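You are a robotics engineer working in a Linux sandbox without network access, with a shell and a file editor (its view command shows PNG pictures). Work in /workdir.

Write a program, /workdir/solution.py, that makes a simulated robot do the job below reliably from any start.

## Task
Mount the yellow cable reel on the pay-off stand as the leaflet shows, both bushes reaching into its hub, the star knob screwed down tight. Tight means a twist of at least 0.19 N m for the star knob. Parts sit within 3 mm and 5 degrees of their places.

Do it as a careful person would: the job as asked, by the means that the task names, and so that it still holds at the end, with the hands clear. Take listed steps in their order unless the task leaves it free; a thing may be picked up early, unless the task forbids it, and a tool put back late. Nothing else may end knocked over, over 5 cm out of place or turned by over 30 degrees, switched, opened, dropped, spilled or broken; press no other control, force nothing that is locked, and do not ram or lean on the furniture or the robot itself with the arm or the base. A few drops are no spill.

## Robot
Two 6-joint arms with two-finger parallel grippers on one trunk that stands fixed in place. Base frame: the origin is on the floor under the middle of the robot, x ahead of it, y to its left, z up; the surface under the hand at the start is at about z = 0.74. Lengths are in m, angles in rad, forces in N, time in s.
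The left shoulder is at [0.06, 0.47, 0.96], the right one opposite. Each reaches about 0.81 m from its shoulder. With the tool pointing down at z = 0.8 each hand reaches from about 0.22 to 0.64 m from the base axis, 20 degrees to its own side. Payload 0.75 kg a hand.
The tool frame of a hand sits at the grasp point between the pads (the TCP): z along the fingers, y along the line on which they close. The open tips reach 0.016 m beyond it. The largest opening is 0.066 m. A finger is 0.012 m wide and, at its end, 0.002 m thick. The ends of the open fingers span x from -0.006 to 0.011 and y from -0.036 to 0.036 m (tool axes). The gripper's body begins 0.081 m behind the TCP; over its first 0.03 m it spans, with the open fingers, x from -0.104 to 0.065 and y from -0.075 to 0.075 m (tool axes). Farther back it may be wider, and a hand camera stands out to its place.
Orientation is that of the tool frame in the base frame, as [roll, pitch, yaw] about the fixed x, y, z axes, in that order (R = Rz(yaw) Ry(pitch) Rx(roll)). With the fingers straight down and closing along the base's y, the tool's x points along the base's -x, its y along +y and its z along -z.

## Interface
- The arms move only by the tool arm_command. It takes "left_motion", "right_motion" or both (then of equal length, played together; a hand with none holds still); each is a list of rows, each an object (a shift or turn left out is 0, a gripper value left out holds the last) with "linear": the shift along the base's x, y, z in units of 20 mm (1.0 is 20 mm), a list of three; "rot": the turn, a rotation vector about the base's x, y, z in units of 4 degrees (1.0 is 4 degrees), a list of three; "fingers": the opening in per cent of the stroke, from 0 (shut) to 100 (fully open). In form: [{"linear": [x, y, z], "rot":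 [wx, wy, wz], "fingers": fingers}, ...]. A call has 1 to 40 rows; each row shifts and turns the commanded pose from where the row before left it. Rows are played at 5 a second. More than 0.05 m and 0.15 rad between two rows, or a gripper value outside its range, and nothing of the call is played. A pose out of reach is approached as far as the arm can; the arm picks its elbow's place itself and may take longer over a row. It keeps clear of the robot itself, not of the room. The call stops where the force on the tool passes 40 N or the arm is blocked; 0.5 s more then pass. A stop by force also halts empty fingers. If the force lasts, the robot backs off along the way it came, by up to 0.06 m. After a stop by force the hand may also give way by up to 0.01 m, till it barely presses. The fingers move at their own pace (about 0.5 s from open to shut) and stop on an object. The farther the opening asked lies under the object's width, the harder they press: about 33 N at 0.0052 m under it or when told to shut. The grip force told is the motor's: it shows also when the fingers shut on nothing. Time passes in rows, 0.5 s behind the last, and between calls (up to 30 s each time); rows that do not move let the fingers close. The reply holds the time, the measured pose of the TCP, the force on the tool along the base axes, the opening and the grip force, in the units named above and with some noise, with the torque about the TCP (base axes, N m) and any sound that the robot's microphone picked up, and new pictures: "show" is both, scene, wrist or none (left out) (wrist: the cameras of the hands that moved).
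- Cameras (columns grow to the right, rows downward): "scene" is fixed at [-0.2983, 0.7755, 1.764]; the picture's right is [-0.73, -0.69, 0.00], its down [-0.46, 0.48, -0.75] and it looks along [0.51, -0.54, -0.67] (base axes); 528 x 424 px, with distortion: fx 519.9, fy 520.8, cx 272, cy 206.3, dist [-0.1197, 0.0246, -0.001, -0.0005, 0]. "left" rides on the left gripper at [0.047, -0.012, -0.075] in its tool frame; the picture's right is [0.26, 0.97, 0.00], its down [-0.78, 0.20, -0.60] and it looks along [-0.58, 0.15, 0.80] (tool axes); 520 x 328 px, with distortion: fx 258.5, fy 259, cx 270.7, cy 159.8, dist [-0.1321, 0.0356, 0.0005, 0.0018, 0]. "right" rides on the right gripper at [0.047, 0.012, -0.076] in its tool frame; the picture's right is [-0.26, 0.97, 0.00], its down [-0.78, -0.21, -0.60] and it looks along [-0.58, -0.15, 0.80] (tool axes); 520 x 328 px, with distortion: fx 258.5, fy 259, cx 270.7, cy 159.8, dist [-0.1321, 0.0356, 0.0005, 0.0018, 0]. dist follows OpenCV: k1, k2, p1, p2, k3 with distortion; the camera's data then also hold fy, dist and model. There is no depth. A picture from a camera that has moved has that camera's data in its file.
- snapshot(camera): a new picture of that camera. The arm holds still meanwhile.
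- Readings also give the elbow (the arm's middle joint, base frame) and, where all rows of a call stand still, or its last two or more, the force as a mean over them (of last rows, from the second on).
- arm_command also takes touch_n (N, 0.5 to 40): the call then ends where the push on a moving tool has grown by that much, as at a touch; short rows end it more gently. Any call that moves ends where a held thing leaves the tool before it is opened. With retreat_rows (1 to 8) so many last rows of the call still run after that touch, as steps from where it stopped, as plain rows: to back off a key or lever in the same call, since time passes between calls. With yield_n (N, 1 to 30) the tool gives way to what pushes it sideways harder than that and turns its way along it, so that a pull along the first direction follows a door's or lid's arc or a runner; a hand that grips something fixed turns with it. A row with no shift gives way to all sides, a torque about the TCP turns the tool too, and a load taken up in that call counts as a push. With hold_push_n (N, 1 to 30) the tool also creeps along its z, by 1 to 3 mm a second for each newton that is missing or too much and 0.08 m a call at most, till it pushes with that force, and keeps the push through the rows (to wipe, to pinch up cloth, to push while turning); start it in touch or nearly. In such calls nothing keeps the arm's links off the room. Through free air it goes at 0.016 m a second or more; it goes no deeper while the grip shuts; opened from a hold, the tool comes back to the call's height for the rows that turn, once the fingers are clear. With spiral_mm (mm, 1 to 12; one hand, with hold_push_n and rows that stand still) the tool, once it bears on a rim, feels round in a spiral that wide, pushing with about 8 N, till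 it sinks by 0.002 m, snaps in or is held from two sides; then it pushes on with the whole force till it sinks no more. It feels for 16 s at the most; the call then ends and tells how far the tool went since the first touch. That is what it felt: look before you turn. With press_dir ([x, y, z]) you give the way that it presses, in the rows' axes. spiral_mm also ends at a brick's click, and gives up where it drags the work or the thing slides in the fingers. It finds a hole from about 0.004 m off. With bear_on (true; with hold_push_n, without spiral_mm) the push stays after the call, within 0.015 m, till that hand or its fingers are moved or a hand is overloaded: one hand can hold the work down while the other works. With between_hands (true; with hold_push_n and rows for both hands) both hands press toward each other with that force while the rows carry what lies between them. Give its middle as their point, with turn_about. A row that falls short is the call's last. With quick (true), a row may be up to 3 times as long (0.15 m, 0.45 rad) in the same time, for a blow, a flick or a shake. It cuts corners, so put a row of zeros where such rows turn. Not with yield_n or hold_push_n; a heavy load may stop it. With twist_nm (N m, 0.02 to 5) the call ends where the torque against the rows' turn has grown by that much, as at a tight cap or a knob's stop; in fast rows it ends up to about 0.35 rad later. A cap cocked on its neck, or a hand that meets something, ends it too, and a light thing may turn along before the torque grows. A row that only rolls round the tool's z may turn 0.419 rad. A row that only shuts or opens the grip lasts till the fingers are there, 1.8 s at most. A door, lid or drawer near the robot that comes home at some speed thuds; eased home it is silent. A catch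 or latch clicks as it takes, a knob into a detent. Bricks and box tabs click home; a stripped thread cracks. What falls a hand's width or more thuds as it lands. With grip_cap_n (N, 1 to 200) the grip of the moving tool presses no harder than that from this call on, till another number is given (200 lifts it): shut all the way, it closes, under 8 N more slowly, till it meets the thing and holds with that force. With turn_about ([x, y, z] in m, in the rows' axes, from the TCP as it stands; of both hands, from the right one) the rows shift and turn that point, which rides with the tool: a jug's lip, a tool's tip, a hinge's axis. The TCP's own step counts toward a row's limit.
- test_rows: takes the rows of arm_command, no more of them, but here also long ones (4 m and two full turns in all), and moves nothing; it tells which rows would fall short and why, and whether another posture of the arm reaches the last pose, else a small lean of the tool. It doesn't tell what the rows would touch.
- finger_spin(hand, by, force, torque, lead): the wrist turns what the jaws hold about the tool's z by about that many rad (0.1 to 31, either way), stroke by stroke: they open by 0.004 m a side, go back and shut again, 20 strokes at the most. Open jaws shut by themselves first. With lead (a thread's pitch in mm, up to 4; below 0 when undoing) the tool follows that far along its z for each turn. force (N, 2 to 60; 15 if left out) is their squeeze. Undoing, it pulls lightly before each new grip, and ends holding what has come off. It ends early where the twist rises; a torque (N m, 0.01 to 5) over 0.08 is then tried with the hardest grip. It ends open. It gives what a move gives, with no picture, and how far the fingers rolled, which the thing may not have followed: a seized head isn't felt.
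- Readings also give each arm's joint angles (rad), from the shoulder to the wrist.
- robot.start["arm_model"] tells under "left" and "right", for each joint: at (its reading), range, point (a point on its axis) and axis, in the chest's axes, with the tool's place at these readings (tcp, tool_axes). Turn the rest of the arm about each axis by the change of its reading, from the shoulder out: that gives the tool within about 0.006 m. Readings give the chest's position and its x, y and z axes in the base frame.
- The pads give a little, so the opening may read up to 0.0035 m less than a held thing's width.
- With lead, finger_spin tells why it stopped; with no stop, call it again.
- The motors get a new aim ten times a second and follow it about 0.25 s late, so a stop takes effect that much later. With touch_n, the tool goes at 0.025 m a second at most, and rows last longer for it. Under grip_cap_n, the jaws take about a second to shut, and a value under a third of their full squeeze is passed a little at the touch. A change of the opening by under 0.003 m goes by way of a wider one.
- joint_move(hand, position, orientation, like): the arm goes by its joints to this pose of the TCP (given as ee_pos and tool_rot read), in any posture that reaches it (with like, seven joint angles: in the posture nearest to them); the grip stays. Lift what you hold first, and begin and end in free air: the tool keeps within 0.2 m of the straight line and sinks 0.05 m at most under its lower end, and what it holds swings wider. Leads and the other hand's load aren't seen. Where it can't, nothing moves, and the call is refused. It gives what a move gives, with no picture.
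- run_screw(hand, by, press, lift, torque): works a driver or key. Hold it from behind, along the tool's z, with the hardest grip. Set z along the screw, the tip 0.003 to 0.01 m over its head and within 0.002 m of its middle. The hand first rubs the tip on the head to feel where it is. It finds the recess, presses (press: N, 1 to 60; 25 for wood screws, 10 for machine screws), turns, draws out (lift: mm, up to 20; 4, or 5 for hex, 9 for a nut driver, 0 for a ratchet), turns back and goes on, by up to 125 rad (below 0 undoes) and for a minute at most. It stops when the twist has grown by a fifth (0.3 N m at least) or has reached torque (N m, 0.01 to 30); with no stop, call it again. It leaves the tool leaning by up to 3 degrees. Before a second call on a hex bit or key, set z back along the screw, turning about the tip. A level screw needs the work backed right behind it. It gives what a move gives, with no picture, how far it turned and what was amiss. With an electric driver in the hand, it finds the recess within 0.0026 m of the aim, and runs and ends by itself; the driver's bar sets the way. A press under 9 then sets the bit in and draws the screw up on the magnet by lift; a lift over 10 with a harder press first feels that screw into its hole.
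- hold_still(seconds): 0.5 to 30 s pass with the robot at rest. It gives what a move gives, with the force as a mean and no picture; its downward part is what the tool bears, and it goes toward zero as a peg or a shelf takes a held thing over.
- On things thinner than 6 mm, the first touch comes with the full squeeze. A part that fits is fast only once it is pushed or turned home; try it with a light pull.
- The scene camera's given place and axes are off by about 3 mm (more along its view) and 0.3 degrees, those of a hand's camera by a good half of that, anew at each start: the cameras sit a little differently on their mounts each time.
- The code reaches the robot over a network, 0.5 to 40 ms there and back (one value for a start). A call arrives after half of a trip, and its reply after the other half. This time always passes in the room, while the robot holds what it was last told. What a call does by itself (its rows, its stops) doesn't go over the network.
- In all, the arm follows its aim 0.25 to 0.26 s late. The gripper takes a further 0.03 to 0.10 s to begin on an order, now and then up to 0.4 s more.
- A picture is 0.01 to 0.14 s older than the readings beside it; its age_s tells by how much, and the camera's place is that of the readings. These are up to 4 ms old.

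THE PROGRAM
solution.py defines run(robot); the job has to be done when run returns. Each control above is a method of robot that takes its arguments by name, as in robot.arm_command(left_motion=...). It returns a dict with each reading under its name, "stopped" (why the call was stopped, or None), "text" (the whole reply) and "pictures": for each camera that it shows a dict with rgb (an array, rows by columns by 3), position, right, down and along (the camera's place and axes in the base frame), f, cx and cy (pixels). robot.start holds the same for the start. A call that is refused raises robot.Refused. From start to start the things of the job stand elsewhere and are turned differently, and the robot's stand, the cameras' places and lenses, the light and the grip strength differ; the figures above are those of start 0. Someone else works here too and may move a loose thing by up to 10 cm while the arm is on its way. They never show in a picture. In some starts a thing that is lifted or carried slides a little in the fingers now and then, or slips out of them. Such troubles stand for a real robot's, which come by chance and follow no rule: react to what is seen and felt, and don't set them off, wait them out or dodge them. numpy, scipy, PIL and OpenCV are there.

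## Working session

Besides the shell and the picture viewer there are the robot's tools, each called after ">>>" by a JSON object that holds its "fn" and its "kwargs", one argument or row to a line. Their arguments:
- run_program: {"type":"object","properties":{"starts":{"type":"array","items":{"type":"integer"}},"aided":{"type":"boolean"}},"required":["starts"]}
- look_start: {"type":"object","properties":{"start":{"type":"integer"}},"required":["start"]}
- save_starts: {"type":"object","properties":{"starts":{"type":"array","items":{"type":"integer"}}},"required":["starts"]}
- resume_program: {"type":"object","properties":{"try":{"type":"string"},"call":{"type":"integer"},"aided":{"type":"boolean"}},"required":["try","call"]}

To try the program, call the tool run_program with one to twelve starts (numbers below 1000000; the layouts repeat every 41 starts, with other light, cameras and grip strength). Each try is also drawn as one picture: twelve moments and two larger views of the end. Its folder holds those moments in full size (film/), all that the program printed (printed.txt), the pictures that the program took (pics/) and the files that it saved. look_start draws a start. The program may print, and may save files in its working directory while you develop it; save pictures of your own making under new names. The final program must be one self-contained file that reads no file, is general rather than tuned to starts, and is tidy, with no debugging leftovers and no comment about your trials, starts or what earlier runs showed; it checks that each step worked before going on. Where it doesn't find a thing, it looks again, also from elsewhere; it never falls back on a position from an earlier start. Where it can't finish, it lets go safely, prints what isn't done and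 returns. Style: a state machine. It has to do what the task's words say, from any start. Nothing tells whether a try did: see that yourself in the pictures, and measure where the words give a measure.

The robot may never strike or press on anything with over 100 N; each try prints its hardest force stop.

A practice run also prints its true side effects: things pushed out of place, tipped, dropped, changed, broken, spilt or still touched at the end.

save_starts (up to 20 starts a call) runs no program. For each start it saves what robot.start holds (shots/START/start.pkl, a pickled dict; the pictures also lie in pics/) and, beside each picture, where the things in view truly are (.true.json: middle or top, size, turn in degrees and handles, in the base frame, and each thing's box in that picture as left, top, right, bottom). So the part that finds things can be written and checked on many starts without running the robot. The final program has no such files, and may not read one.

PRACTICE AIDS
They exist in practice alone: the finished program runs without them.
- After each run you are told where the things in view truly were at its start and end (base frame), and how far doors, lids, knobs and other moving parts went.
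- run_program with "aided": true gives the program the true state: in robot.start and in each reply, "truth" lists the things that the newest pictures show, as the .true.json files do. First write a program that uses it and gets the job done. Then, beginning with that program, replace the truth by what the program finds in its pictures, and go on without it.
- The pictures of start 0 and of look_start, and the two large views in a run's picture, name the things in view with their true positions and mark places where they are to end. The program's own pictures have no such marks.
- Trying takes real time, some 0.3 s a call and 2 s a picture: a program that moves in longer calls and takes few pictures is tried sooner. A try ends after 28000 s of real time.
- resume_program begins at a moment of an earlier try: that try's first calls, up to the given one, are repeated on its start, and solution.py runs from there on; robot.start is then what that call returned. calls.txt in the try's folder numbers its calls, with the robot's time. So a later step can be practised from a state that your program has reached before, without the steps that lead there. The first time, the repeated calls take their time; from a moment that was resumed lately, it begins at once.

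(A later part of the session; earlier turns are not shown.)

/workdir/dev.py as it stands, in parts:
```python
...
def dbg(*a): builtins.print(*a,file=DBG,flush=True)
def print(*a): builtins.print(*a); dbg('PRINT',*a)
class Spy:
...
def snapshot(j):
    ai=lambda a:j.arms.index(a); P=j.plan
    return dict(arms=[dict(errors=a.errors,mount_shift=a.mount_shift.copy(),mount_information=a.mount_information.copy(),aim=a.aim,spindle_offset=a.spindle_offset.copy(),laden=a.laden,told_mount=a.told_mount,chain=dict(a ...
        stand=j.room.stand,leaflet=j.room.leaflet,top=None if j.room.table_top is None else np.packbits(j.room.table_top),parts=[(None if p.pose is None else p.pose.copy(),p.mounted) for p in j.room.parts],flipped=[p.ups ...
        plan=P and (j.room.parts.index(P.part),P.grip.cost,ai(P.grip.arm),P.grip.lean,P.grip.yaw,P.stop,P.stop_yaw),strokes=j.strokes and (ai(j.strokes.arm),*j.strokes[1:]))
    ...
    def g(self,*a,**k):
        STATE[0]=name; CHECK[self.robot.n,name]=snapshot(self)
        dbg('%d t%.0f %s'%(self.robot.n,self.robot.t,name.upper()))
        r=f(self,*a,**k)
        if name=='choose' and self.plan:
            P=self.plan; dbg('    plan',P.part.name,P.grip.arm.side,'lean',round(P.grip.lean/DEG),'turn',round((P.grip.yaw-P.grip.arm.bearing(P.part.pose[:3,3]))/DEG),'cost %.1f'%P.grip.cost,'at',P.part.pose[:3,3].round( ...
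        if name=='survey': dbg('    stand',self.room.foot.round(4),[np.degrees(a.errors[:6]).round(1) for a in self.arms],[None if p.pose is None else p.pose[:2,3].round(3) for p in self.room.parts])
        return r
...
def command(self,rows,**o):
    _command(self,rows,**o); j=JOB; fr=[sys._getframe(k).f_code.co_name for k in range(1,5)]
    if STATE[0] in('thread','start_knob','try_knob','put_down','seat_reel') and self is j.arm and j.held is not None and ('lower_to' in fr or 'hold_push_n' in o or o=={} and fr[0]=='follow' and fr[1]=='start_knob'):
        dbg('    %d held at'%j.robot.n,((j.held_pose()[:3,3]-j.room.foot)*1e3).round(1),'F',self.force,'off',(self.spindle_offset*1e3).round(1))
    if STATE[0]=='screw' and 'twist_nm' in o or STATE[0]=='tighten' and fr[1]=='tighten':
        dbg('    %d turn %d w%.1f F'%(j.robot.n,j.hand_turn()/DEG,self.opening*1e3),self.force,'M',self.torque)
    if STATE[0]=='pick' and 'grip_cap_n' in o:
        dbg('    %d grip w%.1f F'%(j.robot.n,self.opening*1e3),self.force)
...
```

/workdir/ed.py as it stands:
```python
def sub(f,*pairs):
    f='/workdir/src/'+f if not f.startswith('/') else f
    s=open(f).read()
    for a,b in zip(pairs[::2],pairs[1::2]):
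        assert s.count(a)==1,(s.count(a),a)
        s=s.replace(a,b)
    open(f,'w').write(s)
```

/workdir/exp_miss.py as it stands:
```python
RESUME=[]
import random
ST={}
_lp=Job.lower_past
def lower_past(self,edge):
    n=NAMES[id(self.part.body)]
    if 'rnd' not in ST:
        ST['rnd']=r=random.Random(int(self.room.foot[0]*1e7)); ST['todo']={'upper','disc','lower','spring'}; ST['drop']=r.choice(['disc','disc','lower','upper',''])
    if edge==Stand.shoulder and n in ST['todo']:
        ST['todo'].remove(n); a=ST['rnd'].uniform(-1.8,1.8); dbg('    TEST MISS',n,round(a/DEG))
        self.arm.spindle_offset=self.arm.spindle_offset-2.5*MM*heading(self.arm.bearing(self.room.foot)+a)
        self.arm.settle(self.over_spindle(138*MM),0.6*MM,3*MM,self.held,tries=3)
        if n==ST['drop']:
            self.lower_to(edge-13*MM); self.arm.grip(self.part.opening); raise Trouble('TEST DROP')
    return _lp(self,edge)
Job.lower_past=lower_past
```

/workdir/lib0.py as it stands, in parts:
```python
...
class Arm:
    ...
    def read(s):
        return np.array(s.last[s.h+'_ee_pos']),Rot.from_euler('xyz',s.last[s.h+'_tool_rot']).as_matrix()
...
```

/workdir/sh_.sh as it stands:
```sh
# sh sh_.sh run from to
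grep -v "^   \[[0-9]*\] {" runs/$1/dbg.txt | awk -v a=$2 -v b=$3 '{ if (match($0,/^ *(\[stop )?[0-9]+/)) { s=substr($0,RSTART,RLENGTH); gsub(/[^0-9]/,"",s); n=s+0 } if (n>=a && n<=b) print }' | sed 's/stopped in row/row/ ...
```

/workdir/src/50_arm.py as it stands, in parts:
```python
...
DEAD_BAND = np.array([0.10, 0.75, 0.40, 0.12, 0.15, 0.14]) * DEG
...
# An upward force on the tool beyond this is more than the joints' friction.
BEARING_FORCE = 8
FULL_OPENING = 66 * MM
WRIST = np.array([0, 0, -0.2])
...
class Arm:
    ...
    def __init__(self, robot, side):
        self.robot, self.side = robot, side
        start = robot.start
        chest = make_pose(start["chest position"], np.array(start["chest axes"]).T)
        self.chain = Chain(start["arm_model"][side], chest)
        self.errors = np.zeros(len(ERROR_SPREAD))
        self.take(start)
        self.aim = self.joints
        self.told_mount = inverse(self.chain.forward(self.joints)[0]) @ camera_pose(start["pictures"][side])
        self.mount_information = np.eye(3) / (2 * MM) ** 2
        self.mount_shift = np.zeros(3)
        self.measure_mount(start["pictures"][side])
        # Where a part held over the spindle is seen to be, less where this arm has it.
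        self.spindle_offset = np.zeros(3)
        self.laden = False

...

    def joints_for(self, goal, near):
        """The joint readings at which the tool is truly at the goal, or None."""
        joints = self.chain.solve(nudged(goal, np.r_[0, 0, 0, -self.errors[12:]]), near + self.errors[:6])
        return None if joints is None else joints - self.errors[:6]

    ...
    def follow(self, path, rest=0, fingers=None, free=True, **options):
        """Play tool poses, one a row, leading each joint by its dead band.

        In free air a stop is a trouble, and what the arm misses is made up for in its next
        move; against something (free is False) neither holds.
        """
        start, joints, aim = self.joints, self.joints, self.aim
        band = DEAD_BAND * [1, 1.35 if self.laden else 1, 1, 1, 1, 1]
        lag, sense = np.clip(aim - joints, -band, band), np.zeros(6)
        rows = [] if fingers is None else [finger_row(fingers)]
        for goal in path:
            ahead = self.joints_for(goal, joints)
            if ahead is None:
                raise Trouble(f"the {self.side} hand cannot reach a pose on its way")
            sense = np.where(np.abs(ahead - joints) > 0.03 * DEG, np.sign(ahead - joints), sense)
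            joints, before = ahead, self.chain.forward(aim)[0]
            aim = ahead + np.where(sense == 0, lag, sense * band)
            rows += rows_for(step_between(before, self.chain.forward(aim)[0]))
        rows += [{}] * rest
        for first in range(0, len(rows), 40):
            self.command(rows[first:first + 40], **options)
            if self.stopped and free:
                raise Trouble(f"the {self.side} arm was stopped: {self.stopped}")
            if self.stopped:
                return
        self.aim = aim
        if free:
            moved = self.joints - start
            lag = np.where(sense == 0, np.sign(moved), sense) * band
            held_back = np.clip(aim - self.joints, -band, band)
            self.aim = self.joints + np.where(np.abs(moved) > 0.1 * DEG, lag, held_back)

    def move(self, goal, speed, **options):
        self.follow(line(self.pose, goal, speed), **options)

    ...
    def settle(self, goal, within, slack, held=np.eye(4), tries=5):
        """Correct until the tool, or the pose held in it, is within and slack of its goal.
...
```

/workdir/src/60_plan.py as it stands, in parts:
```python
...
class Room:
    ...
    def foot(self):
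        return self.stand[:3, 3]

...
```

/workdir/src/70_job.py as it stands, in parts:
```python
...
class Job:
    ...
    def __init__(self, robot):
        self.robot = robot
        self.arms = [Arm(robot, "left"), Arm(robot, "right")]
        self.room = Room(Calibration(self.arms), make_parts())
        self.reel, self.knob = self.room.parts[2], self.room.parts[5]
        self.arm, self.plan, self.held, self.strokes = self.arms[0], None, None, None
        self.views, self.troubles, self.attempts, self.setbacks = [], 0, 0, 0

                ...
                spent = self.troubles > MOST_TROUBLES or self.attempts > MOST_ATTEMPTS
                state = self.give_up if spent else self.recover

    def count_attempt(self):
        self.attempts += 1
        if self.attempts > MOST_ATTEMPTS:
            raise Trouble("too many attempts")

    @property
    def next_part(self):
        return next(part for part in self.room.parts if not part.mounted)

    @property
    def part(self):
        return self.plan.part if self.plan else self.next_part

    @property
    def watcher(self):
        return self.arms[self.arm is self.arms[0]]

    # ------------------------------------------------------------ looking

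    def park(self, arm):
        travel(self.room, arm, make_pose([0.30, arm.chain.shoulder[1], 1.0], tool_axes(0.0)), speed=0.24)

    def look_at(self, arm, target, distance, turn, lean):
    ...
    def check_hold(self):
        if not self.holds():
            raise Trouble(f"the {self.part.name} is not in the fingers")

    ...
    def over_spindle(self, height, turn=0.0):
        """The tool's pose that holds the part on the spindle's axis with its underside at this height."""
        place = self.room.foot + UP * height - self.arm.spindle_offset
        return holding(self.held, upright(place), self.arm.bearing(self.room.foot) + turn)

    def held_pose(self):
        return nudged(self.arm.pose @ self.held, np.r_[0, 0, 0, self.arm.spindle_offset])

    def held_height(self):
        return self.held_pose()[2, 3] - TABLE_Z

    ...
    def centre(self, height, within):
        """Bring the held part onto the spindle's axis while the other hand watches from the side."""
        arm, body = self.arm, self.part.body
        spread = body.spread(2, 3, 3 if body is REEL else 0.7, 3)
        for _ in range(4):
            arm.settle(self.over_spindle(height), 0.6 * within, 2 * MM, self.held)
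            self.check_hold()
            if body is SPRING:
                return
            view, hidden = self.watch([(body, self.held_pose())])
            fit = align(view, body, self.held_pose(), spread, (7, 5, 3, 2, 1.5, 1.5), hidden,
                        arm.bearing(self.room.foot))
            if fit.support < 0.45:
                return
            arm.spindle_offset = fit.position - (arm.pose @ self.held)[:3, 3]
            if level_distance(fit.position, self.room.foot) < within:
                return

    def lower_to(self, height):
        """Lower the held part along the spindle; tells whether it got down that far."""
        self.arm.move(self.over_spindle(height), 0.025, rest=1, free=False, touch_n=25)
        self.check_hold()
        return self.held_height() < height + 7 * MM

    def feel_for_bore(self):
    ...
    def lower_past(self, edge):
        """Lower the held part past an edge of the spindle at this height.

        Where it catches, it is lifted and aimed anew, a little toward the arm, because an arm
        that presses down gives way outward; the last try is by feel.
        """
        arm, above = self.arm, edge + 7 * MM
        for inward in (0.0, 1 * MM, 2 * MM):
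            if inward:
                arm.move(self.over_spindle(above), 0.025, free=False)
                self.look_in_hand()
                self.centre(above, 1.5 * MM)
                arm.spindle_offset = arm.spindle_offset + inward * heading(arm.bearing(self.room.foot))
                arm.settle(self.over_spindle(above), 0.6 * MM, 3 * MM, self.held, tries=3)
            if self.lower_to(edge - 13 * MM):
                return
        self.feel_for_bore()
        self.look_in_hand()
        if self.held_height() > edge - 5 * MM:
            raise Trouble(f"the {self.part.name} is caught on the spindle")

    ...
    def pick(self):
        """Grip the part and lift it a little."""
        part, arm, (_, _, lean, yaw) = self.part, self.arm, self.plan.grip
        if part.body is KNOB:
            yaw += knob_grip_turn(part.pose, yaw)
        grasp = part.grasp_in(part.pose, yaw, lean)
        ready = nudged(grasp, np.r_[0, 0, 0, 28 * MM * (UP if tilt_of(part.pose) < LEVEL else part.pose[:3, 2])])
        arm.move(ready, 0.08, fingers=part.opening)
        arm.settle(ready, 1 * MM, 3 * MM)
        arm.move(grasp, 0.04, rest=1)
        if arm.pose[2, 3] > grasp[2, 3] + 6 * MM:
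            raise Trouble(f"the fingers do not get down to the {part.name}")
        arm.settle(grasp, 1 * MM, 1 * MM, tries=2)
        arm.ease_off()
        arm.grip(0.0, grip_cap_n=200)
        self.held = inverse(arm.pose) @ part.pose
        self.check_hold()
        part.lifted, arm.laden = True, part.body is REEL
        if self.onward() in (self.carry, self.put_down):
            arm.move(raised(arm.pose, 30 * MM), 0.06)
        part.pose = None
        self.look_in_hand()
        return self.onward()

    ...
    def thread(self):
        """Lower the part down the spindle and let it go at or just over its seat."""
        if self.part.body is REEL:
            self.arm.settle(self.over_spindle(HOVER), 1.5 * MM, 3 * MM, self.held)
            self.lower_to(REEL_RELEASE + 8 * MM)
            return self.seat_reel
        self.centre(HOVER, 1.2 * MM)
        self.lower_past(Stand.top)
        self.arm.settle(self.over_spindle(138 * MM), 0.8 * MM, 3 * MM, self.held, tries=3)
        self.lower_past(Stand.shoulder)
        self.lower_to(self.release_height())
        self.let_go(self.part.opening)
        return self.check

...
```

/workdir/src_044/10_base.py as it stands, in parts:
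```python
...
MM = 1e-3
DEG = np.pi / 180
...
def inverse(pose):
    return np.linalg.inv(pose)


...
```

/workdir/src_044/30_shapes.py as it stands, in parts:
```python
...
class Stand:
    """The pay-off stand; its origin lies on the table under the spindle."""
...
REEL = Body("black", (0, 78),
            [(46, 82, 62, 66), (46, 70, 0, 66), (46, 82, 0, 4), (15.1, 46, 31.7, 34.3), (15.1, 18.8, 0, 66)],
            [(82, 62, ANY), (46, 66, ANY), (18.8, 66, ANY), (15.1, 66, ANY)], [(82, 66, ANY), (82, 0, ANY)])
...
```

```bash
cd /workdir && sh sh_.sh 045_start166 178 224 | grep -v "watch stand" | cut -c1-165; sed -n '/^--- \(19[0-9]\|20[0-9]\) /,+1p' runs/045_start166/replies.txt | grep -A1 right_motion | grep -v '^--$' | sed 's/right_//g; s/| right joints allow.*//; s/gripper_width.*joint angles//; s/| torque: [^|]*//' | paste - - | cut -c1-230
```

```text
    179 centre upper s0.71 n26 d[-0.7 -0.7 -0.5] r[ 0.3  0.5 -0. ] at[ -1.1  -1.1 156.4] tilt0.7 true [0.499, -0.033, 0.908] t179 y-145.0
    185 centre upper s0.73 n27 d[0.2 0.2 0.2] r[0.5 0.  0. ] at[  0.5  -0.1 158.3] tilt0.7 true [0.5, -0.032, 0.91] t180 y-145.0
    186 held at [  1.2   4.3 155.8] F [3.2 3.7 2.1] off [-3.3  1.3  2. ]
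    188 look_in_hand upper s0.77 n66 d[-0.1 -0.   0. ] r[-0.1  0.1  0. ] at[  5.5   1.3 165.8] tilt0.7 true [0.502, -0.03, 0.919] t179 y-145.0
    191 centre upper s0.77 n30 d[ 0.1 -0.  -0.3] r[0.2 0.7 0. ] at[  0.3  -0.1 158.5] tilt0.5 true [0.5, -0.032, 0.91] t180 y-144.0
    195 held at [  1.8   0.6 151.2] F [1.5 3.  2.7] off [-2.5  1.9  1.7]
    197 look_in_hand upper s0.79 n69 d[-0.1  0.1  0. ] r[0.2 0.2 0. ] at[  3.5  -1.4 158.6] tilt0.5 true [0.5, -0.032, 0.912] t180 y-145.0
    201 centre upper s0.90 n38 d[-0.7 -0.9  0.3] r[-0.6  0.4  0. ] at[ -1.3  -1.1 157.7] tilt0.6 true [0.498, -0.033, 0.909] t180 y-145.0
    207 centre upper s1.00 n41 d[ 0.  -0.1 -0.1] r[-0.1  1.   0. ] at[ -0.3   0.8 159.2] tilt0.9 true [0.499, -0.031, 0.91] t179 y-145.0
    211 held at [  1.    0.2 150.5] F [3.1 2.4 1.5] off [-1.8  2.3  1.9]
    212 held at [-0.8  3.2 91.5] F [10.8 10.9  5.7] off [-1.8  2.3  1.9]
    213 look_in_hand upper s0.71 n59 d[-1.  -1.2  0.6] r[-1.5  1.7  0. ] at[ 0.  -0.4 90.2] tilt0.8 true [0.497, -0.03, 0.843] t180 y-146.0
    TEST MISS upper 24
    220 held at [ -1.7   0.9 121.1] F [-2.4 -0.5  5.4] off [-2.7  0.   1.9]
   [stop 221] row 6 (right hand): the force on the tool changed by as much as was asked
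    221 held at [ -0.2   2.2 119. ] F [-4.2 -4.7  4. ] off [-2.7  0.   1.9]
223 t319 CHECK
--- 190 arm_command {'motion': 2}	t: 264.4 | ee_pos: [0.5001, -0.0343, 0.9268] | tool_rot: [3.131, 0.52, -2.353] | ft_force: [7.4, 6.8, 0.3] | : [0.775, 0.641, 0.0, 1.147, 0.023, 0.834, -0.03] 
--- 192 arm_command {'motion': 2}	t: 266.2 | ee_pos: [0.4982, -0.035, 0.9239] | tool_rot: [3.129, 0.513, -2.363] | ft_force: [5.2, 4.3, -1.9] | : [0.778, 0.641, 0.0, 1.155, 0.016, 0.834, -0.01] 
--- 193 arm_command {'motion': 2}	t: 267.1 | ee_pos: [0.4991, -0.0329, 0.9301] | tool_rot: [3.124, 0.518, -2.367] | ft_force: [-1.5, -1.3, -3.0] | : [0.778, 0.641, 0.0, 1.138, 0.021, 0.846, -0.012] 
--- 194 arm_command {'motion': 2}	t: 268.1 | ee_pos: [0.4985, -0.0346, 0.9257] | tool_rot: [3.131, 0.515, -2.353] | ft_force: [6.2, 6.7, -0.6] | : [0.777, 0.641, 0.0, 1.152, 0.023, 0.834, -0.026] 
--- 195 arm_command {'motion': 5, 'touch_n': 25}	t: 269.6 | ee_pos: [0.5007, -0.0347, 0.9194] | tool_rot: [3.13, 0.536, -2.367] | ft_force: [1.5, 3.0, 2.7] | : [0.775, 0.639, 0.0, 1.18, 0.017, 0.787, -0.014] 
--- 196 arm_command {'motion': 2}	t: 270.5 | ee_pos: [0.5002, -0.0346, 0.9282] | tool_rot: [3.127, 0.522, -2.365] | ft_force: [-0.9, -1.4, -3.9] | : [0.775, 0.639, 0.0, 1.145, 0.017, 0.836, -0.012] 
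--- 197 arm_command {'motion': 1, 'show': 'wrist'}	t: 271.3 | ee_pos: [0.5002, -0.0346, 0.9286] | tool_rot: [3.127, 0.522, -2.367] | ft_force: [-1.5, -0.8, -3.0] | mean force: [-1.75, -1.78, -3.27] | : [0.775, 0.639, 0.0, 1.145, 0
--- 198 arm_command {'motion': 2}	t: 272.3 | ee_pos: [0.5012, -0.0355, 0.9277] | tool_rot: [3.136, 0.522, -2.363] | ft_force: [7.4, 7.6, -0.6] | : [0.775, 0.639, 0.0, 1.148, 0.009, 0.834, -0.009] 
--- 199 arm_command {'motion': 2}	t: 273.2 | ee_pos: [0.4988, -0.0352, 0.9257] | tool_rot: [3.127, 0.517, -2.363] | ft_force: [6.9, 7.3, -0.9] | : [0.775, 0.639, 0.0, 1.154, 0.021, 0.834, -0.017] 
--- 202 arm_command {'motion': 2}	t: 275.9 | ee_pos: [0.4992, -0.0353, 0.9262] | tool_rot: [3.133, 0.519, -2.362] | ft_force: [2.6, 2.2, -0.8] | : [0.777, 0.637, 0.0, 1.155, 0.014, 0.831, -0.012] 
--- 203 arm_command {'motion': 2}	t: 276.8 | ee_pos: [0.4992, -0.0353, 0.9264] | tool_rot: [3.136, 0.518, -2.356] | ft_force: [-2.0, -2.0, -2.6] | : [0.777, 0.637, 0.0, 1.155, 0.012, 0.831, -0.016] 
--- 204 arm_command {'motion': 2}	t: 277.7 | ee_pos: [0.501, -0.034, 0.9281] | tool_rot: [3.14, 0.533, -2.356] | ft_force: [1.4, 0.7, -1.4] | : [0.778, 0.637, 0.0, 1.155, 0.009, 0.819, -0.012] 
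--- 205 arm_command {'motion': 2}	t: 278.6 | ee_pos: [0.4993, -0.0314, 0.9283] | tool_rot: [3.133, 0.534, -2.362] | ft_force: [2.7, 3.8, -1.6] | : [0.782, 0.637, 0.0, 1.155, 0.012, 0.817, -0.007] 
--- 206 arm_command {'motion': 2}	t: 279.6 | ee_pos: [0.4995, -0.0334, 0.9273] | tool_rot: [3.13, 0.529, -2.363] | ft_force: [4.2, 4.2, -1.0] | : [0.778, 0.635, 0.0, 1.157, 0.017, 0.82, -0.014] 
--- 208 arm_command {'motion': 2}	t: 281.4 | ee_pos: [0.4979, -0.036, 0.9257] | tool_rot: [3.131, 0.513, -2.359] | ft_force: [-0.4, -1.1, -1.2] | : [0.777, 0.635, 0.0, 1.157, 0.017, 0.836, -0.017] 
--- 209 arm_command {'motion': 2}	t: 282.4 | ee_pos: [0.4997, -0.0361, 0.9266] | tool_rot: [3.14, 0.52, -2.354] | ft_force: [3.4, 2.8, -0.9] | : [0.777, 0.635, 0.0, 1.157, 0.01, 0.829, -0.016] 
```

```bash
cd /workdir && sh sh_.sh 045_start166 255 370 | grep -v "watch stand" | cut -c1-165
```

```text
    256 approach knob s0.99 n101 d[-0.3 -0.1  0.3] r[-0.  -0.1  0. ] at[ 111.9 -231.8    0.3] tilt0.1 true [0.608, -0.262, 0.752] t0 y-94.0
256 t374 PICK
    261 grip w46.7 F [-6.7 -2.2  2.2]
    263 look_in_hand knob s0.90 n79 d[-0.2 -0.4  0.4] r[-0.2 -1.3 -0.4] at[ 111.1 -232.3   25.9] tilt1.1 true [0.608, -0.263, 0.777] t1 y-94.0
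263 t382 CARRY
    266 look_in_hand knob s0.89 n77 d[-0.1 -0.1  0.1] r[-0.3 -0.2 -0.8] at[  4.3   1.1 178.1] tilt0.1 true [0.501, -0.029, 0.93] t2 y-60.0
267 t388 START_KNOB
    274 centre knob s1.00 n33 d[ 2.2  2.3 -0.8] r[-0.7  0.2  1.2] at[  3.7   1.9 155.1] tilt0.5 true [0.504, -0.03, 0.906] t1 y-60.0
    281 centre knob s1.00 n37 d[0.1 0.1 0.5] r[-0.5  0.6  1.1] at[ -0.6   0.2 156.7] tilt1.9 true [0.5, -0.032, 0.907] t3 y-60.0
    282 held at [  2.7   4.  152.4] F [7.6 7.7 9.6] off [-2.8  2.3  1.5]
    284 held at [ -1.   -2.  151.9] F [-6.3 -6.   7. ] off [-2.8  2.3  1.5]
284 t426 TRY_KNOB
    285 held at [ -2.6  -8.7 170. ] F [-4.8 -6.1 -2.8] off [-2.8  2.3  1.5]
    288 look_in_hand knob s0.83 n72 d[-0.7 -0.3  0.3] r[0.2 0.9 0.9] at[  3.3  -2.2 156.4] tilt2.3 true [0.501, -0.032, 0.908] t3 y-60.0
288 t433 START_KNOB
    294 centre knob s1.00 n38 d[0.2 0.2 0.3] r[-1.1 -0.5  1.3] at[ -0.3   0.1 155.5] tilt1.4 true [0.5, -0.033, 0.906] t1 y-60.0
    295 held at [  1.5   3.1 153. ] F [0.4 1.6 7.9] off [-2.6  2.5  1.8]
    297 held at [  2.5  -0.8 152.7] F [-4.7 -4.7  9.9] off [-2.6  2.5  1.8]
297 t464 TRY_KNOB
    298 held at [ -0.4  -5.6 172.3] F [-5.6 -7.6 -2.6] off [-2.6  2.5  1.8]
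    301 look_in_hand knob s0.85 n74 d[-0.1 -0.2  0. ] r[-0.3  0.1 -0.2] at[  2.7  -5.5 153.1] tilt1.8 true [0.501, -0.035, 0.905] t3 y-60.0
301 t470 START_KNOB
    304 centre knob s1.00 n36 d[-0.  -0.  -0.7] r[-1.1  0.1  1.8] at[  0.3  -0.1 155.4] tilt1.6 true [0.5, -0.033, 0.906] t2 y-60.0
    305 held at [  3.1   2.3 152.3] F [3.2 5.6 9.9] off [-2.6  2.5  1.1]
    307 held at [  1.7  -2.9 151.8] F [-7.1 -7.2 10.2] off [-2.6  2.5  1.1]
307 t499 TRY_KNOB
    308 held at [  0.3  -9.2 171.3] F [-5.5 -6.9 -3.4] off [-2.6  2.5  1.1]
    311 look_in_hand knob s0.79 n69 d[-0.1 -0.  -0.1] r[-0.2  0.2  0.3] at[  3.3  -3.9 154.7] tilt2.0 true [0.502, -0.034, 0.907] t3 y-60.0
311 t505 START_KNOB
    314 centre knob s0.97 n38 d[0.4 0.4 0.9] r[-0.8 -0.6  1.7] at[  0.9   0.7 156. ] tilt0.7 true [0.501, -0.032, 0.907] t1 y-60.0
    319 centre knob s1.00 n41 d[ 0.1  0.1 -0.3] r[-1.1  0.9  0.6] at[  0.5   0.2 156.3] tilt1.5 true [0.501, -0.032, 0.906] t1 y-60.0
    320 held at [  3.8   3.3 153.1] F [5.2 6.7 9.1] off [-2.   3.   1.7]
    322 held at [ -0.9  -0.5 152.4] F [-6.4 -6.7  9.9] off [-2.   3.   1.7]
322 t537 TRY_KNOB
    323 held at [ -3.8  -5.6 171.7] F [-6.2 -7.5 -2.3] off [-2.   3.   1.7]
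    326 look_in_hand knob s0.79 n69 d[ 0.1 -0.  -0.1] r[-0.1  0.  -0.5] at[  3.4  -3.6 154.8] tilt1.5 true [0.501, -0.033, 0.907] t3 y-60.0
326 t544 START_KNOB
    330 centre knob s0.99 n38 d[-0.4 -0.4 -0. ] r[-1.1 -0.2  2. ] at[ -0.7  -0.5 154.2] tilt1.8 true [0.499, -0.032, 0.905] t2 y-60.0
    331 held at [  2.4   3.4 152.7] F [5.7 7.4 9.2] off [-2.4  2.5  1.7]
    333 held at [ -0.7  -1.5 152.5] F [ 0.5  2.8 11.3] off [-2.4  2.5  1.7]
333 t573 TRY_KNOB
    334 held at [ -1.9  -8.5 174.3] F [-6.  -6.9 -3.2] off [-2.4  2.5  1.7]
PRINT Trouble: the star knob does not go onto its stud.
335 t577 RECOVER
336 t578 PUT_DOWN
    339 look_in_hand knob s0.84 n74 d[ 0.3  0.  -0.3] r[-0.1 -0.1  0.3] at[   5.6 -505.4   29.8] tilt0.3 true [0.501, -0.535, 0.781] t2 y-83.0
343 t591 CHOOSE
    plan star knob right lean 30 turn 29 cost 5.7 at [ 0.506 -0.535  0.74 ] stop None
343 t591 APPROACH
    347 approach knob s1.00 n100 d[-0.5 -0.1  0.5] r[ 0.  -0.1  1. ] at[  11.  -507.4    0.5] tilt0.1 true [0.506, -0.537, 0.752] t0 y-83.0
347 t596 PICK
    351 grip w46.8 F [-2.   0.8  5.7]
    353 look_in_hand knob s0.92 n82 d[-0.6 -0.8  0.1] r[-0.8 -1.2 -0.9] at[   9.4 -506.7   29.3] tilt1.0 true [0.504, -0.536, 0.781] t1 y-83.0
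353 t603 CARRY
    356 look_in_hand knob s0.85 n76 d[-0.4 -0.2  0.3] r[ 0.1  0.7 -1.3] at[  2.1  -6.5 171.1] tilt1.4 true [0.499, -0.036, 0.923] t2 y-60.0
357 t611 START_KNOB
    361 centre knob s0.97 n34 d[-0.1 -0.1 -1.1] r[-0.9  0.   2.9] at[ -0.6   0.  152.4] tilt0.9 true [0.499, -0.032, 0.903] t1 y-60.0
    362 held at [ -2.8   2.1 147.5] F [-9.9 -8.6  7.8] off [-2.6  2.4  0.6]
    364 held at [ -3.2   2.7 146.6] F [-13.6 -12.5  12.8] off [-2.6  2.4  0.6]
364 t640 TRY_KNOB
    365 held at [ -4.    2.4 147.1] F [-4.2 -3.7 -6.9] off [-2.6  2.4  0.6]
367 t645 SCREW
    370 look_at_knob knob s0.81 n73 d[ 0.   0.2 -0.1] r[ 0.2 -0.1  2.9] at[ -0.9  -0.3 146.9] tilt0.2 true [0.497, -0.03, 0.899] t0 y-106.0
```

```bash
cd /workdir && sh sh_.sh 045_start180 290 436 | grep -v "watch stand\|look_in_hand" | cut -c1-150; head -c 900 runs/045_start166/calls.txt
```

```text
PRINT The spring is mounted.
292 t412 CHOOSE
    plan star knob right lean 10 turn -14 cost 3.4 at [ 0.507 -0.288  0.74 ] stop None
292 t412 APPROACH
    296 approach knob s0.95 n101 d[ 1.2  0.1 -2.3] r[0.  0.  0.2] at[  58.5 -198.3   -2.3] tilt0.0 true [0.508, -0.278, 0.752] t0 y-96.0
296 t420 PICK
    300 grip w46.4 F [-5.9 -2.8  0.8]
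302 t428 CARRY
306 t434 START_KNOB
    310 centre knob s1.00 n34 d[-1.6 -1.7  0.7] r[ 0.3 -0.4  3.2] at[ -1.8  -1.6 156.3] tilt0.6 true [0.442, -0.078, 0.909] t0 y-60.0
    317 centre knob s0.93 n28 d[-0.  -0.1  0.8] r[-0.5  0.2  2.1] at[ -0.8  -0.3 154.6] tilt0.2 true [0.444, -0.077, 0.908] t0 y-60.0
    318 held at [  0.1   1.5 149.4] F [-4.4 -3.2  8. ] off [ 2.4 -4.  -0.4]
    320 held at [  8.5  -3.4 149.3] F [ 2.6  1.6 16.5] off [ 2.4 -4.  -0.4]
320 t472 TRY_KNOB
    321 held at [  1.7  -0.8 179.6] F [-8.6 -9.2 -2.8] off [ 2.4 -4.  -0.4]
324 t479 START_KNOB
    329 centre knob s0.97 n32 d[-0.1 -0.2  1.2] r[-0.3 -0.   2. ] at[  0.   0. 156.] tilt0.6 true [0.444, -0.076, 0.909] t0 y-60.0
    330 held at [ -1.4   1.8 150.5] F [-8.4 -8.3  6.5] off [ 2.3 -4.2  0.8]
    332 held at [  7.1  -2.  150.2] F [-4.4 -7.1  9.3] off [ 2.3 -4.2  0.8]
332 t512 TRY_KNOB
    333 held at [  0.8  -0.5 177.8] F [-9.  -9.3 -3.2] off [ 2.3 -4.2  0.8]
336 t520 START_KNOB
    339 centre knob s0.96 n33 d[-0.2 -0.2 -0.5] r[-0.5 -0.   1.5] at[ -0.6  -0.4 154. ] tilt1.2 true [0.444, -0.077, 0.907] t1 y-59.0
    340 held at [ -0.6   2.  149.7] F [-7.5 -7.5  8.1] off [ 2.1 -4.3  0.3]
    342 held at [  9.5  -3.7 149.8] F [-4.4 -6.6 11. ] off [ 2.1 -4.3  0.3]
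342 t551 TRY_KNOB
    343 held at [  2.2  -0.2 177.1] F [-8.1 -9.1 -3.8] off [ 2.1 -4.3  0.3]
346 t558 START_KNOB
    349 centre knob s0.99 n33 d[0.1 0.1 0.4] r[-0.1 -0.3  2.1] at[ -0.3   0.2 154.5] tilt0.5 true [0.444, -0.076, 0.908] t1 y-59.0
    350 held at [ -0.5   3.5 150.3] F [-8.7 -8.   8.7] off [ 2.2 -4.3  0.6]
    352 held at [  9.2  -3.6 150.3] F [-5.  -7.7  9.8] off [ 2.2 -4.3  0.6]
352 t589 TRY_KNOB
    353 held at [  2.3  -1.3 177. ] F [-9.1 -9.5 -3.4] off [ 2.2 -4.3  0.6]
356 t597 START_KNOB
    360 centre knob s0.94 n32 d[-0.2 -0.2 -0.1] r[-0.6 -0.   0.8] at[ -0.1  -0.2 154.3] tilt0.7 true [0.444, -0.076, 0.907] t1 y-60.0
    361 held at [ -0.8   2.2 150.2] F [-8.2 -7.3  6.5] off [ 2.  -4.5  0.5]
    363 held at [  7.6  -2.4 150.1] F [-4.6 -7.5 10.5] off [ 2.  -4.5  0.5]
363 t629 TRY_KNOB
    364 held at [ -0.5   1.  177.3] F [-8.1 -8.2 -3.1] off [ 2.  -4.5  0.5]
PRINT Trouble: the star knob does not go onto its stud.
365 t633 RECOVER
366 t633 PUT_DOWN
373 t646 CHOOSE
    plan star knob right lean 10 turn 0 cost 3.0 at [ 0.506 -0.536  0.74 ] stop None
373 t646 APPROACH
    377 approach knob s0.93 n99 d[ 1.3 -0.9 -3.3] r[ 0.1  0.1 -0. ] at[  59.4 -448.1   -3.3] tilt0.1 true [0.512, -0.529, 0.752] t0 y-113.0
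377 t650 PICK
    383 grip w46.3 F [-4.5  0.9  2. ]
385 t659 CARRY
389 t667 START_KNOB
    396 centre knob s1.00 n30 d[ 0.8  0.8 -0.1] r[-0.5 -0.4  2.6] at[  0.7  -0.6 154.7] tilt1.0 true [0.445, -0.077, 0.908] t1 y-60.0
    402 centre knob s0.97 n28 d[-0.1 -0.1 -0.6] r[-0.5  0.3  1.6] at[  0.2  -0.1 154.3] tilt1.0 true [0.445, -0.076, 0.908] t1 y-60.0
    403 held at [  1.    2.8 149.8] F [-6.5 -6.1  5.2] off [ 2.7 -3.8 -0.1]
    405 held at [  5.5  -2.  149.7] F [-4.6 -7.9  8.4] off [ 2.7 -3.8 -0.1]
405 t707 TRY_KNOB
    406 held at [ -1.4  -1.  176.3] F [-8.  -8.7 -2.7] off [ 2.7 -3.8 -0.1]
409 t714 START_KNOB
    413 centre knob s0.97 n30 d[-0.8 -0.8  0.5] r[-0.5 -0.2  2.8] at[ -0.7  -0.9 155.8] tilt0.7 true [0.443, -0.077, 0.909] t1 y-60.0
    420 centre knob s1.00 n29 d[ 0.2  0.2 -0.3] r[-0.7  0.4  1.6] at[  0.3   1.  154.4] tilt0.5 true [0.444, -0.076, 0.908] t0 y-59.0
    426 centre knob s0.99 n28 d[ 0.1  0.  -0.1] r[-0.3  0.5  2.7] at[ -0.1  -0.9 154.4] tilt0.4 true [0.444, -0.077, 0.908] t0 y-60.0
    429 centre knob s0.99 n28 d[ 0.   0.  -0.5] r[-0.6  0.3  2.3] at[ -0.3   0.3 154.5] tilt0.4 true [0.444, -0.076, 0.908] t0 y-59.0
    430 held at [  3.3  -3.3 144.9] F [ 6.9  2.6 11.1] off [ 2.2 -4.3 -0.4]
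    432 held at [  3.2  -4.5 144. ] F [-3.6 -8.7  8.1] off [ 2.2 -4.3 -0.4]
432 t761 TRY_KNOB
    433 held at [  2.8  -4.6 144.6] F [ 0.5 -5.4 -5. ] off [ 2.2 -4.3 -0.4]
435 t766 SCREW
1 3.0 s arm_command
2 5.0 s arm_command
3 5.7 s arm_command
4 8.2 s arm_command
5 8.9 s arm_command
6 9.9 s arm_command
7 12.5 s arm_command
8 13.2 s arm_command
9 15.0 s arm_command
10 15.8 s arm_command
11 17.2 s arm_command
12 17.9 s arm_command
13 19.2 s arm_command
14 19.9 s arm_command
15 21.8 s arm_command
16 22.6 s arm_command
17 24.4 s arm_command
18 25.1 s arm_command
19 26.6 s arm_command
20 27.3 s arm_command
21 28.7 s arm_command
22 31.4 s arm_command
23 32.1 s arm_command
24 35.0 s arm_command
25 35.7 s arm_command
26 38.8 s arm_command
27 39.5 s arm_command
28 41.8 s arm_command
29 42.5 s arm_command
30 44.5 s arm_command
31 45.2 s arm_command
32 47.2 s arm_command
33 47.9 s arm_command
34 49.3 s arm_command
35 51.1 s arm_command
36 51.8 s arm_command
37 53.6 s arm_command
38 54.4 s arm_command
39 55.8 s arm_command
40 56.5 s arm_command
41 58.0 s arm_command
42 67.2 s arm
```

```bash
cd /workdir && for d in runs/039* runs/041* runs/044* runs/045*; do echo -n "$(basename $d | sed 's/_start/:/')=$(grep -c START_KNOB $d/dbg.txt) "; done; echo; grep -n "DEAD_BAND\|friction" cal*.py fr*.py | head -20; wc -l fr*.py
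```

```text
039:41=2 039:45=1 039:46=1 039:48=1 039:49=1 039:50=2 039:52=1 039:53=1 039:54=1 039:55=1 039:56=22 039:58=2 041:20=1 041:21=1 041:22=1 041:23=2 041:24=1 041:25=0 041:26=1 041:27=2 041:28=1 041:29=1 044:123=1 044:124=1 044:127=1 044:129=1 044:130=1 044:132=0 044:134=0 044:139=1 045:164=1 045:166=6 045:168=2 045:173=2 045:175=1 045:176=1 045:180=7 045:181=1 
  32 fr1.py
  15 fr2.py
  18 fr3.py
  28 fr4.py
  93 total
```

```bash
cd /workdir && cat > st3.py <<'E'
import sys,glob,re,pickle
import numpy as np
for run in sys.argv[1:]:
  for d in sorted(glob.glob(f'/workdir/runs/{run}*'),key=lambda d:int(d.split('start')[1])):
    T=open(d+'/dbg.txt').read().split('\n'); out=[]; foot=None; st=None; last=None
    for l in T:
        m=re.match(r'    stand \[(.*?)\]',l)
        if m: foot=np.array(m.group(1).split(),float)
        m=re.match(r'    plan (.*) (left|right) lean (-?\d+) turn (-?\d+)',l)
        if m: plan=m.groups()
        m=re.match(r'(\d+) t(\d+) ([A-Z_]+)$',l)
        if m: st=m.group(3); first=True
        m=re.match(r'\s+\d+ held at \[(.*?)\] F .* off \[(.*?)\]',l)
        if m and st=='START_KNOB' and first:
            first=False
            h,o=(np.array(g.split(),float) for g in m.groups()); b=foot[:2]-[0.06,0.47 if plan[1]=='left' else -0.47]; b/=np.linalg.norm(b); R=np.array([b,[-b[1],b[0]]])
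            out.append('%s off(%.1f,%.1f) at(%.1f,%.1f,%.1f)'%(plan[1][0],*(R@o[:2]),*(R@h[:2]),h[2]))
    print(d[-12:],' | '.join(out[:5]))
E
python st3.py 039 041 044 045; sh sh_.sh 039_start56 225 262 | grep -v "watch stand" | cut -c1-150
```

```text
/039_start41 r off(0.8,0.0) at(0.4,-0.8,147.4) | r off(1.3,0.0) at(-0.2,-0.8,146.8)
/039_start45 r off(-0.9,-0.3) at(-0.2,-0.5,146.5)
/039_start46 l off(-0.1,1.6) at(0.4,1.4,146.0)
/039_start48 r off(-0.2,-0.1) at(-0.1,-0.1,146.5)
/039_start49 l off(-0.5,1.1) at(0.4,1.2,144.1)
/039_start50 l off(-0.8,0.9) at(-2.1,-10.8,149.6) | l off(-0.6,0.9) at(-0.3,1.4,146.2)
/039_start52 r off(-0.4,0.1) at(-0.7,0.2,147.0)
/039_start53 l off(-0.2,0.3) at(0.5,0.3,147.4)
/039_start54 r off(-0.6,-0.4) at(1.0,-0.9,147.2)
/039_start55 l off(-0.0,0.9) at(0.3,0.9,145.4)
/039_start56 r off(-0.4,-0.5) at(-0.5,-0.6,132.1) | r off(0.0,-0.6) at(-0.6,-0.5,132.9) | r off(-0.1,-0.8) at(-1.0,-0.7,131.9) | r off(0.3,-0.8) at(-0.1,-0.7,132.4) | r off(-0.1,-1.0) at(-0.6,-0.9,131.8)
/039_start58 r off(-1.1,-1.5) at(0.9,0.8,149.8) | r off(-1.0,-1.6) at(-0.7,-1.8,146.2)
/041_start20 r off(-0.2,-0.0) at(0.0,-0.4,146.0)
/041_start21 l off(-0.6,0.6) at(-0.2,1.0,145.5)
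/041_start22 l off(-0.5,0.3) at(-0.5,-0.0,146.7)
/041_start23 l off(-0.1,0.7) at(4.7,1.1,151.1) | l off(0.2,0.7) at(0.4,0.6,146.9)
/041_start24 r off(0.0,-0.2) at(0.4,-0.6,146.5)
/041_start25 
/041_start26 r off(-0.6,-0.3) at(-0.9,-0.1,147.0)
/041_start27 r off(0.3,0.3) at(6.0,0.9,151.9) | r off(-0.2,0.2) at(-0.1,0.1,147.2)
/041_start28 r off(-0.4,-2.2) at(-0.2,-1.8,145.8)
/041_start29 r off(-0.7,-0.2) at(0.6,-0.2,146.0)
044_start123 r off(1.5,-0.2) at(0.5,-0.3,147.5)
044_start124 l off(0.2,0.7) at(0.5,0.5,145.7)
044_start127 l off(0.4,0.6) at(0.7,0.5,146.9)
044_start129 l off(0.4,0.6) at(0.5,0.8,146.0)
044_start130 r off(0.1,0.3) at(-0.1,0.1,146.9)
044_start132 
044_start134 
044_start139 r off(-1.6,-0.7) at(-0.8,-1.5,145.9)
045_start164 r off(0.3,0.1) at(0.1,-0.3,147.1)
045_start166 r off(-0.3,3.6) at(4.7,0.9,152.4) | r off(-0.0,3.6) at(3.3,1.1,153.0) | r off(-0.0,3.6) at(3.8,-0.6,152.3) | r off(0.7,3.5) at(5.0,-0.4,153.1) | r off(0.1,3.5) at(4.1,0.7,152.7)
045_start168 r off(0.3,1.4) at(8.0,0.4,151.6) | r off(0.0,1.4) at(0.9,1.3,147.9)
045_start173 l off(-0.3,1.4) at(-1.4,-8.9,150.2) | l off(-0.2,1.5) at(-0.1,1.6,147.1)
045_start175 r off(-1.1,-2.7) at(-0.3,-3.0,146.2)
045_start176 l off(0.2,0.9) at(0.3,0.9,146.3)
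045_start180 r off(-1.1,-4.5) at(1.1,1.0,149.4) | r off(-1.3,-4.6) at(0.3,2.3,150.5) | r off(-1.5,-4.5) at(1.0,1.8,149.7) | r off(-1.5,-4.6) at(2.1,2.8,150.3) | r off(-1.7,-4.6) at(1.0,2.1,150.2)
045_start181 r off(-1.4,1.0) at(-0.6,0.7,147.3)
225 t348 THREAD
    227 held at [  0.6   0.3 139.4] F [-0.1  1.5  2.6] off [-0.3 -1.   1.8]
    228 held at [  2.7   0.2 120.8] F [0.5 1.2 2.7] off [-0.3 -1.   1.8]
    229 held at [  2.7   0.3 120.4] F [-1.7 -2.8  1.3] off [-0.3 -1.   1.8]
231 t355 CHECK
PRINT The spring is mounted.
235 t363 CHOOSE
    plan star knob right lean 10 turn 48 cost 4.2 at [ 0.439 -0.214  0.74 ] stop None
235 t363 APPROACH
    239 approach knob s0.90 n98 d[-0.1  0.6 -1. ] r[ 0.1 -0.1 -0.9] at[ -11.  -128.6   -1. ] tilt0.1 true [0.438, -0.208, 0.752] t0 y8.0
239 t372 PICK
    245 grip w46.4 F [ 0.  -0.1 -0.3]
    247 look_in_hand knob s0.92 n85 d[ 0.1 -0.7  0.4] r[ 0.8 -0.3 -0. ] at[ -12.5 -130.7   28.7] tilt0.6 true [0.436, -0.21, 0.782] t0 y8.0
247 t381 CARRY
   [stop 248] row 7 (right hand): the held thing left the tool
PRINT Trouble: the right arm was stopped: row 7 (right hand): the held thing left the tool
248 t384 RECOVER
251 t387 SEARCH
257 t396 CHOOSE
    plan star knob right lean 10 turn 1 cost 3.0 at [ 0.418 -0.308  0.74 ] stop None
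257 t396 APPROACH
    260 approach knob s0.52 n56 d[-0.2 -0.1  0.5] r[0.  0.  0.8] at[ -34.3 -223.5    0.5] tilt0.0 true [0.416, -0.303, 0.752] t180 y-49.0
    260 approach knob s0.64 n69 d[ 0.8  0.  -9.3] r[-0.6 -0.3 -0.6] at[ -33.5 -223.5   -8.8] tilt0.6 true [0.416, -0.303, 0.752] t180 y-49.0
    260 approach knob s0.63 n68 d[-1.3 -0.5 -8.8] r[-0.5 -0.3  0.1] at[ -33.5 -223.5   -8.8] tilt0.6 true [0.416, -0.303, 0.752] t180 y-49.0
260 t402 PICK
```

```bash
cd /workdir && cat > /tmp/e.py <<'E'
import sys; sys.path.insert(0,'/workdir')
from ed import sub
sub('50_arm.py',
'''        # Where a part held over the spindle is seen to be, less where this arm has it.
        self.spindle_offset = np.zeros(3)
''','',
"BEARING_FORCE = 8\n","BEARING_FORCE = 6\n",
'''    def joints_for(self, goal, near):
''','''    @property
    def band(self):
        return DEAD_BAND * [1, 1.35 if self.laden else 1, 1, 1, 1, 1]

    def lead(self):
        """How far the joints' command is ahead of them, as far as friction can account for it."""
        return np.clip(self.aim - self.joints, -self.band, self.band)

    def joints_for(self, goal, near):
''',
'''        band = DEAD_BAND * [1, 1.35 if self.laden else 1, 1, 1, 1, 1]
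        lag, sense = np.clip(aim - joints, -band, band), np.zeros(6)
''','''        lag, sense = self.lead(), np.zeros(6)
''',
"np.where(sense == 0, lag, sense * band)","np.where(sense == 0, lag, sense * self.band)",
'''            lag = np.where(sense == 0, np.sign(moved), sense) * band
            held_back = np.clip(aim - self.joints, -band, band)
            self.aim = self.joints + np.where(np.abs(moved) > 0.1 * DEG, lag, held_back)
''','''            lag = np.where(sense == 0, np.sign(moved), sense) * self.band
            self.aim = self.joints + np.where(np.abs(moved) > 0.1 * DEG, lag, self.lead())
''')
sub('70_job.py',
'''        self.views, self.troubles,''','''        # Where the other hand sees the held part over the spindle, less where its own arm has it.
        self.offset = np.zeros(3)
        self.views, self.troubles,''',
"UP * height - self.arm.spindle_offset","UP * height - self.offset",
"np.r_[0, 0, 0, self.arm.spindle_offset])","np.r_[0, 0, 0, self.offset])",
'''        """Bring the held part onto the spindle's axis while the other hand watches from the side."""
        arm, body = self.arm, self.part.body
        spread = body.spread(2, 3, 3 if body is REEL else 0.7, 3)
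''','''        """Bring the held part onto the spindle's axis while the other hand watches from the side.

        Along the line on which they close, the fingers fix a small part's place better than a picture.
        """
        arm, body = self.arm, self.part.body
        spread = body.spread(2, 3, 3 if body is REEL else 0.1, 3)
''',
"            arm.spindle_offset = fit.position","            self.offset = fit.position",
"arm.spindle_offset = arm.spindle_offset + inward","self.offset = self.offset + inward",
'''        """Lower the held part along the spindle; tells whether it got down that far."""
        self.arm.move(self.over_spindle(height), 0.025, rest=1, free=False, touch_n=25)
        self.check_hold()
        return self.held_height() < height + 7 * MM
''','''        """Lower the held part along the spindle until it bears on something; tells whether it got down."""
        arm = self.arm
        for _ in range(3):
            arm.move(self.over_spindle(height), 0.025, rest=1, free=False, touch_n=25)
            self.check_hold()
            if self.held_height() < height + 7 * MM:
                return True
            if arm.stopped or arm.force[2] > BEARING_FORCE:
                break
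            arm.aim = arm.joints + arm.lead()
        return False
''',
'''        self.held = inverse(arm.pose) @ part.pose
        self.check_hold()
''','''        self.held, self.offset = inverse(arm.pose) @ part.pose, np.zeros(3)
        self.check_hold()
''',
'''        self.arm.settle(self.over_spindle(138 * MM), 0.8 * MM, 3 * MM, self.held, tries=3)
        self.lower_past(Stand.shoulder)
''','''        if self.held_height() > Stand.shoulder - 5 * MM:
            self.arm.settle(self.over_spindle(138 * MM), 0.8 * MM, 3 * MM, self.held, tries=3)
            self.lower_past(Stand.shoulder)
''')
sub('/workdir/dev.py',"spindle_offset=a.spindle_offset.copy(),","","(self.spindle_offset*1e3)","(j.offset*1e3)")
sub('/workdir/exp_miss.py',"self.arm.spindle_offset=self.arm.spindle_offset-","self.offset=self.offset-")
E
python /tmp/e.py; grep -n spindle_offset src/* dev.py; sh sh_.sh 045_start166 44 62 | grep -v "watch stand" | cut -c1-165
```

```text
    45 approach disc s0.91 n98 d[ 1.2  0.4 -1.5] r[-0.  0. -0.] at[-164.   -11.2   -1.5] tilt0.0 true [0.333, -0.039, 0.744] t0 y22.0
45 t74 PICK
    51 grip w54.5 F [-2.4 -4.2  0.8]
    53 look_in_hand disc s0.78 n75 d[ 1.1  0.3 -0.3] r[ 0.4 -1.1  0. ] at[-163.   -11.8   27.1] tilt1.0 true [0.333, -0.04, 0.774] t0 y22.0
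53 t83 CARRY
    56 look_in_hand disc s0.74 n70 d[-0.7 -0.6  0.4] r[-0.4  0.4  0. ] at[ -0.4  -2.3 172. ] tilt1.2 true [0.496, -0.034, 0.918] t2 y39.0
57 t88 THREAD
```

```bash
cd /workdir && sh sh_.sh 045_start166 57 78 | grep -v "watch stand" | cut -c1-165; sh sh_.sh 045_start176 100 140 | grep -v "watch stand" | cut -c1-165
```

```text
57 t88 THREAD
    63 centre disc s0.98 n48 d[-0.8 -1.1  2.3] r[-0.7  1.4 -0. ] at[ -1.4  -1.2 159.4] tilt2.2 true [0.496, -0.031, 0.904] t1 y40.0
    67 centre disc s0.98 n46 d[-0.5 -0.6 -1.4] r[-0.4  1.5  0. ] at[ -0.6  -0.9 154.8] tilt1.4 true [0.497, -0.03, 0.9] t1 y40.0
    68 held at [ -1.1   0.1 142.7] F [1.2 1.5 2.6] off [-1.4 -1.7  0.9]
    TEST MISS disc -77
    74 held at [ -0.2   2.8 123.5] F [-1.4 -0.8  6.9] off [-3.5 -0.4  0.9]
    75 held at [ 2.3  5.4 61.6] F [5.5 7.1 5.1] off [-3.5 -0.4  0.9]
PRINT Trouble: the cork disc is not in the fingers.
75 t112 RECOVER
78 t116 CHECK
    100 look_in_hand lower s0.82 n101 d[-1.2 -2.2  0.4] r[-6.8  3.4 -0. ] at[ -1.    2.3 135.1] tilt7.9 true [0.395, 0.073, 0.888] t7 y-80.0
    106 centre lower s0.98 n86 d[0.5 0.8 1.7] r[ 0.2 -2.3 -0. ] at[  1.7  -0.1 138.9] tilt2.5 true [0.395, 0.073, 0.893] t1 y-80.0
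    113 centre lower s0.89 n78 d[-0.2 -0.1 -0.3] r[ 0.  -1.3 -0. ] at[  1.   -0.5 137.9] tilt1.7 true [0.395, 0.073, 0.892] t2 y-80.0
    117 held at [  3.5   1.  129.8] F [ 1.1 -6.2  9.1] off [ 2.5 -3.7 -1.3]
    119 look_in_hand lower s0.80 n99 d[-0.6 -1.6  0.3] r[-5.5  2.2  0. ] at[ -1.9   2.3 136.9] tilt6.1 true [0.394, 0.073, 0.89] t5 y-78.0
    125 centre lower s0.91 n77 d[-0.5 -0.6 -0.2] r[ 0.4 -1.1  0. ] at[  0.4  -1.  137.8] tilt1.6 true [0.394, 0.072, 0.892] t1 y-79.0
    129 held at [  3.7   1.3 129.7] F [ 3.8 -3.3  9.8] off [ 3.  -2.6 -1.6]
    130 held at [ 4.3 -0.2 57.1] F [3.8 0.1 5.5] off [ 3.  -2.6 -1.6]
    131 look_in_hand lower s0.72 n89 d[-1.  -1.3  0.5] r[-3.5  2.5  0.2] at[-0.4  1.2 58.4] tilt3.2 true [0.397, 0.07, 0.811] t3 y-77.0
   [stop 132] row 5 (right hand): the force on the tool changed by as much as was asked
    132 held at [ 2.9 -2.  57.9] F [-0.9  0.6  0.7] off [ 3.  -2.6 -1.6]
134 t196 CHECK
    138 find_on_spindle lower s0.85 n134 d[-0.5 -0.2 -0.2] r[ 0.2 -0.8  0. ] at[-0.5 -0.2 28.8] tilt0.8 true [0.397, 0.07, 0.781] t0 y-73.0
PRINT The lower bush is mounted.
138 t203 CHOOSE
    plan reel left lean 10 turn 0 cost 3.0 at [0.397 0.293 0.74 ] stop None
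138 t203 APPROACH
```

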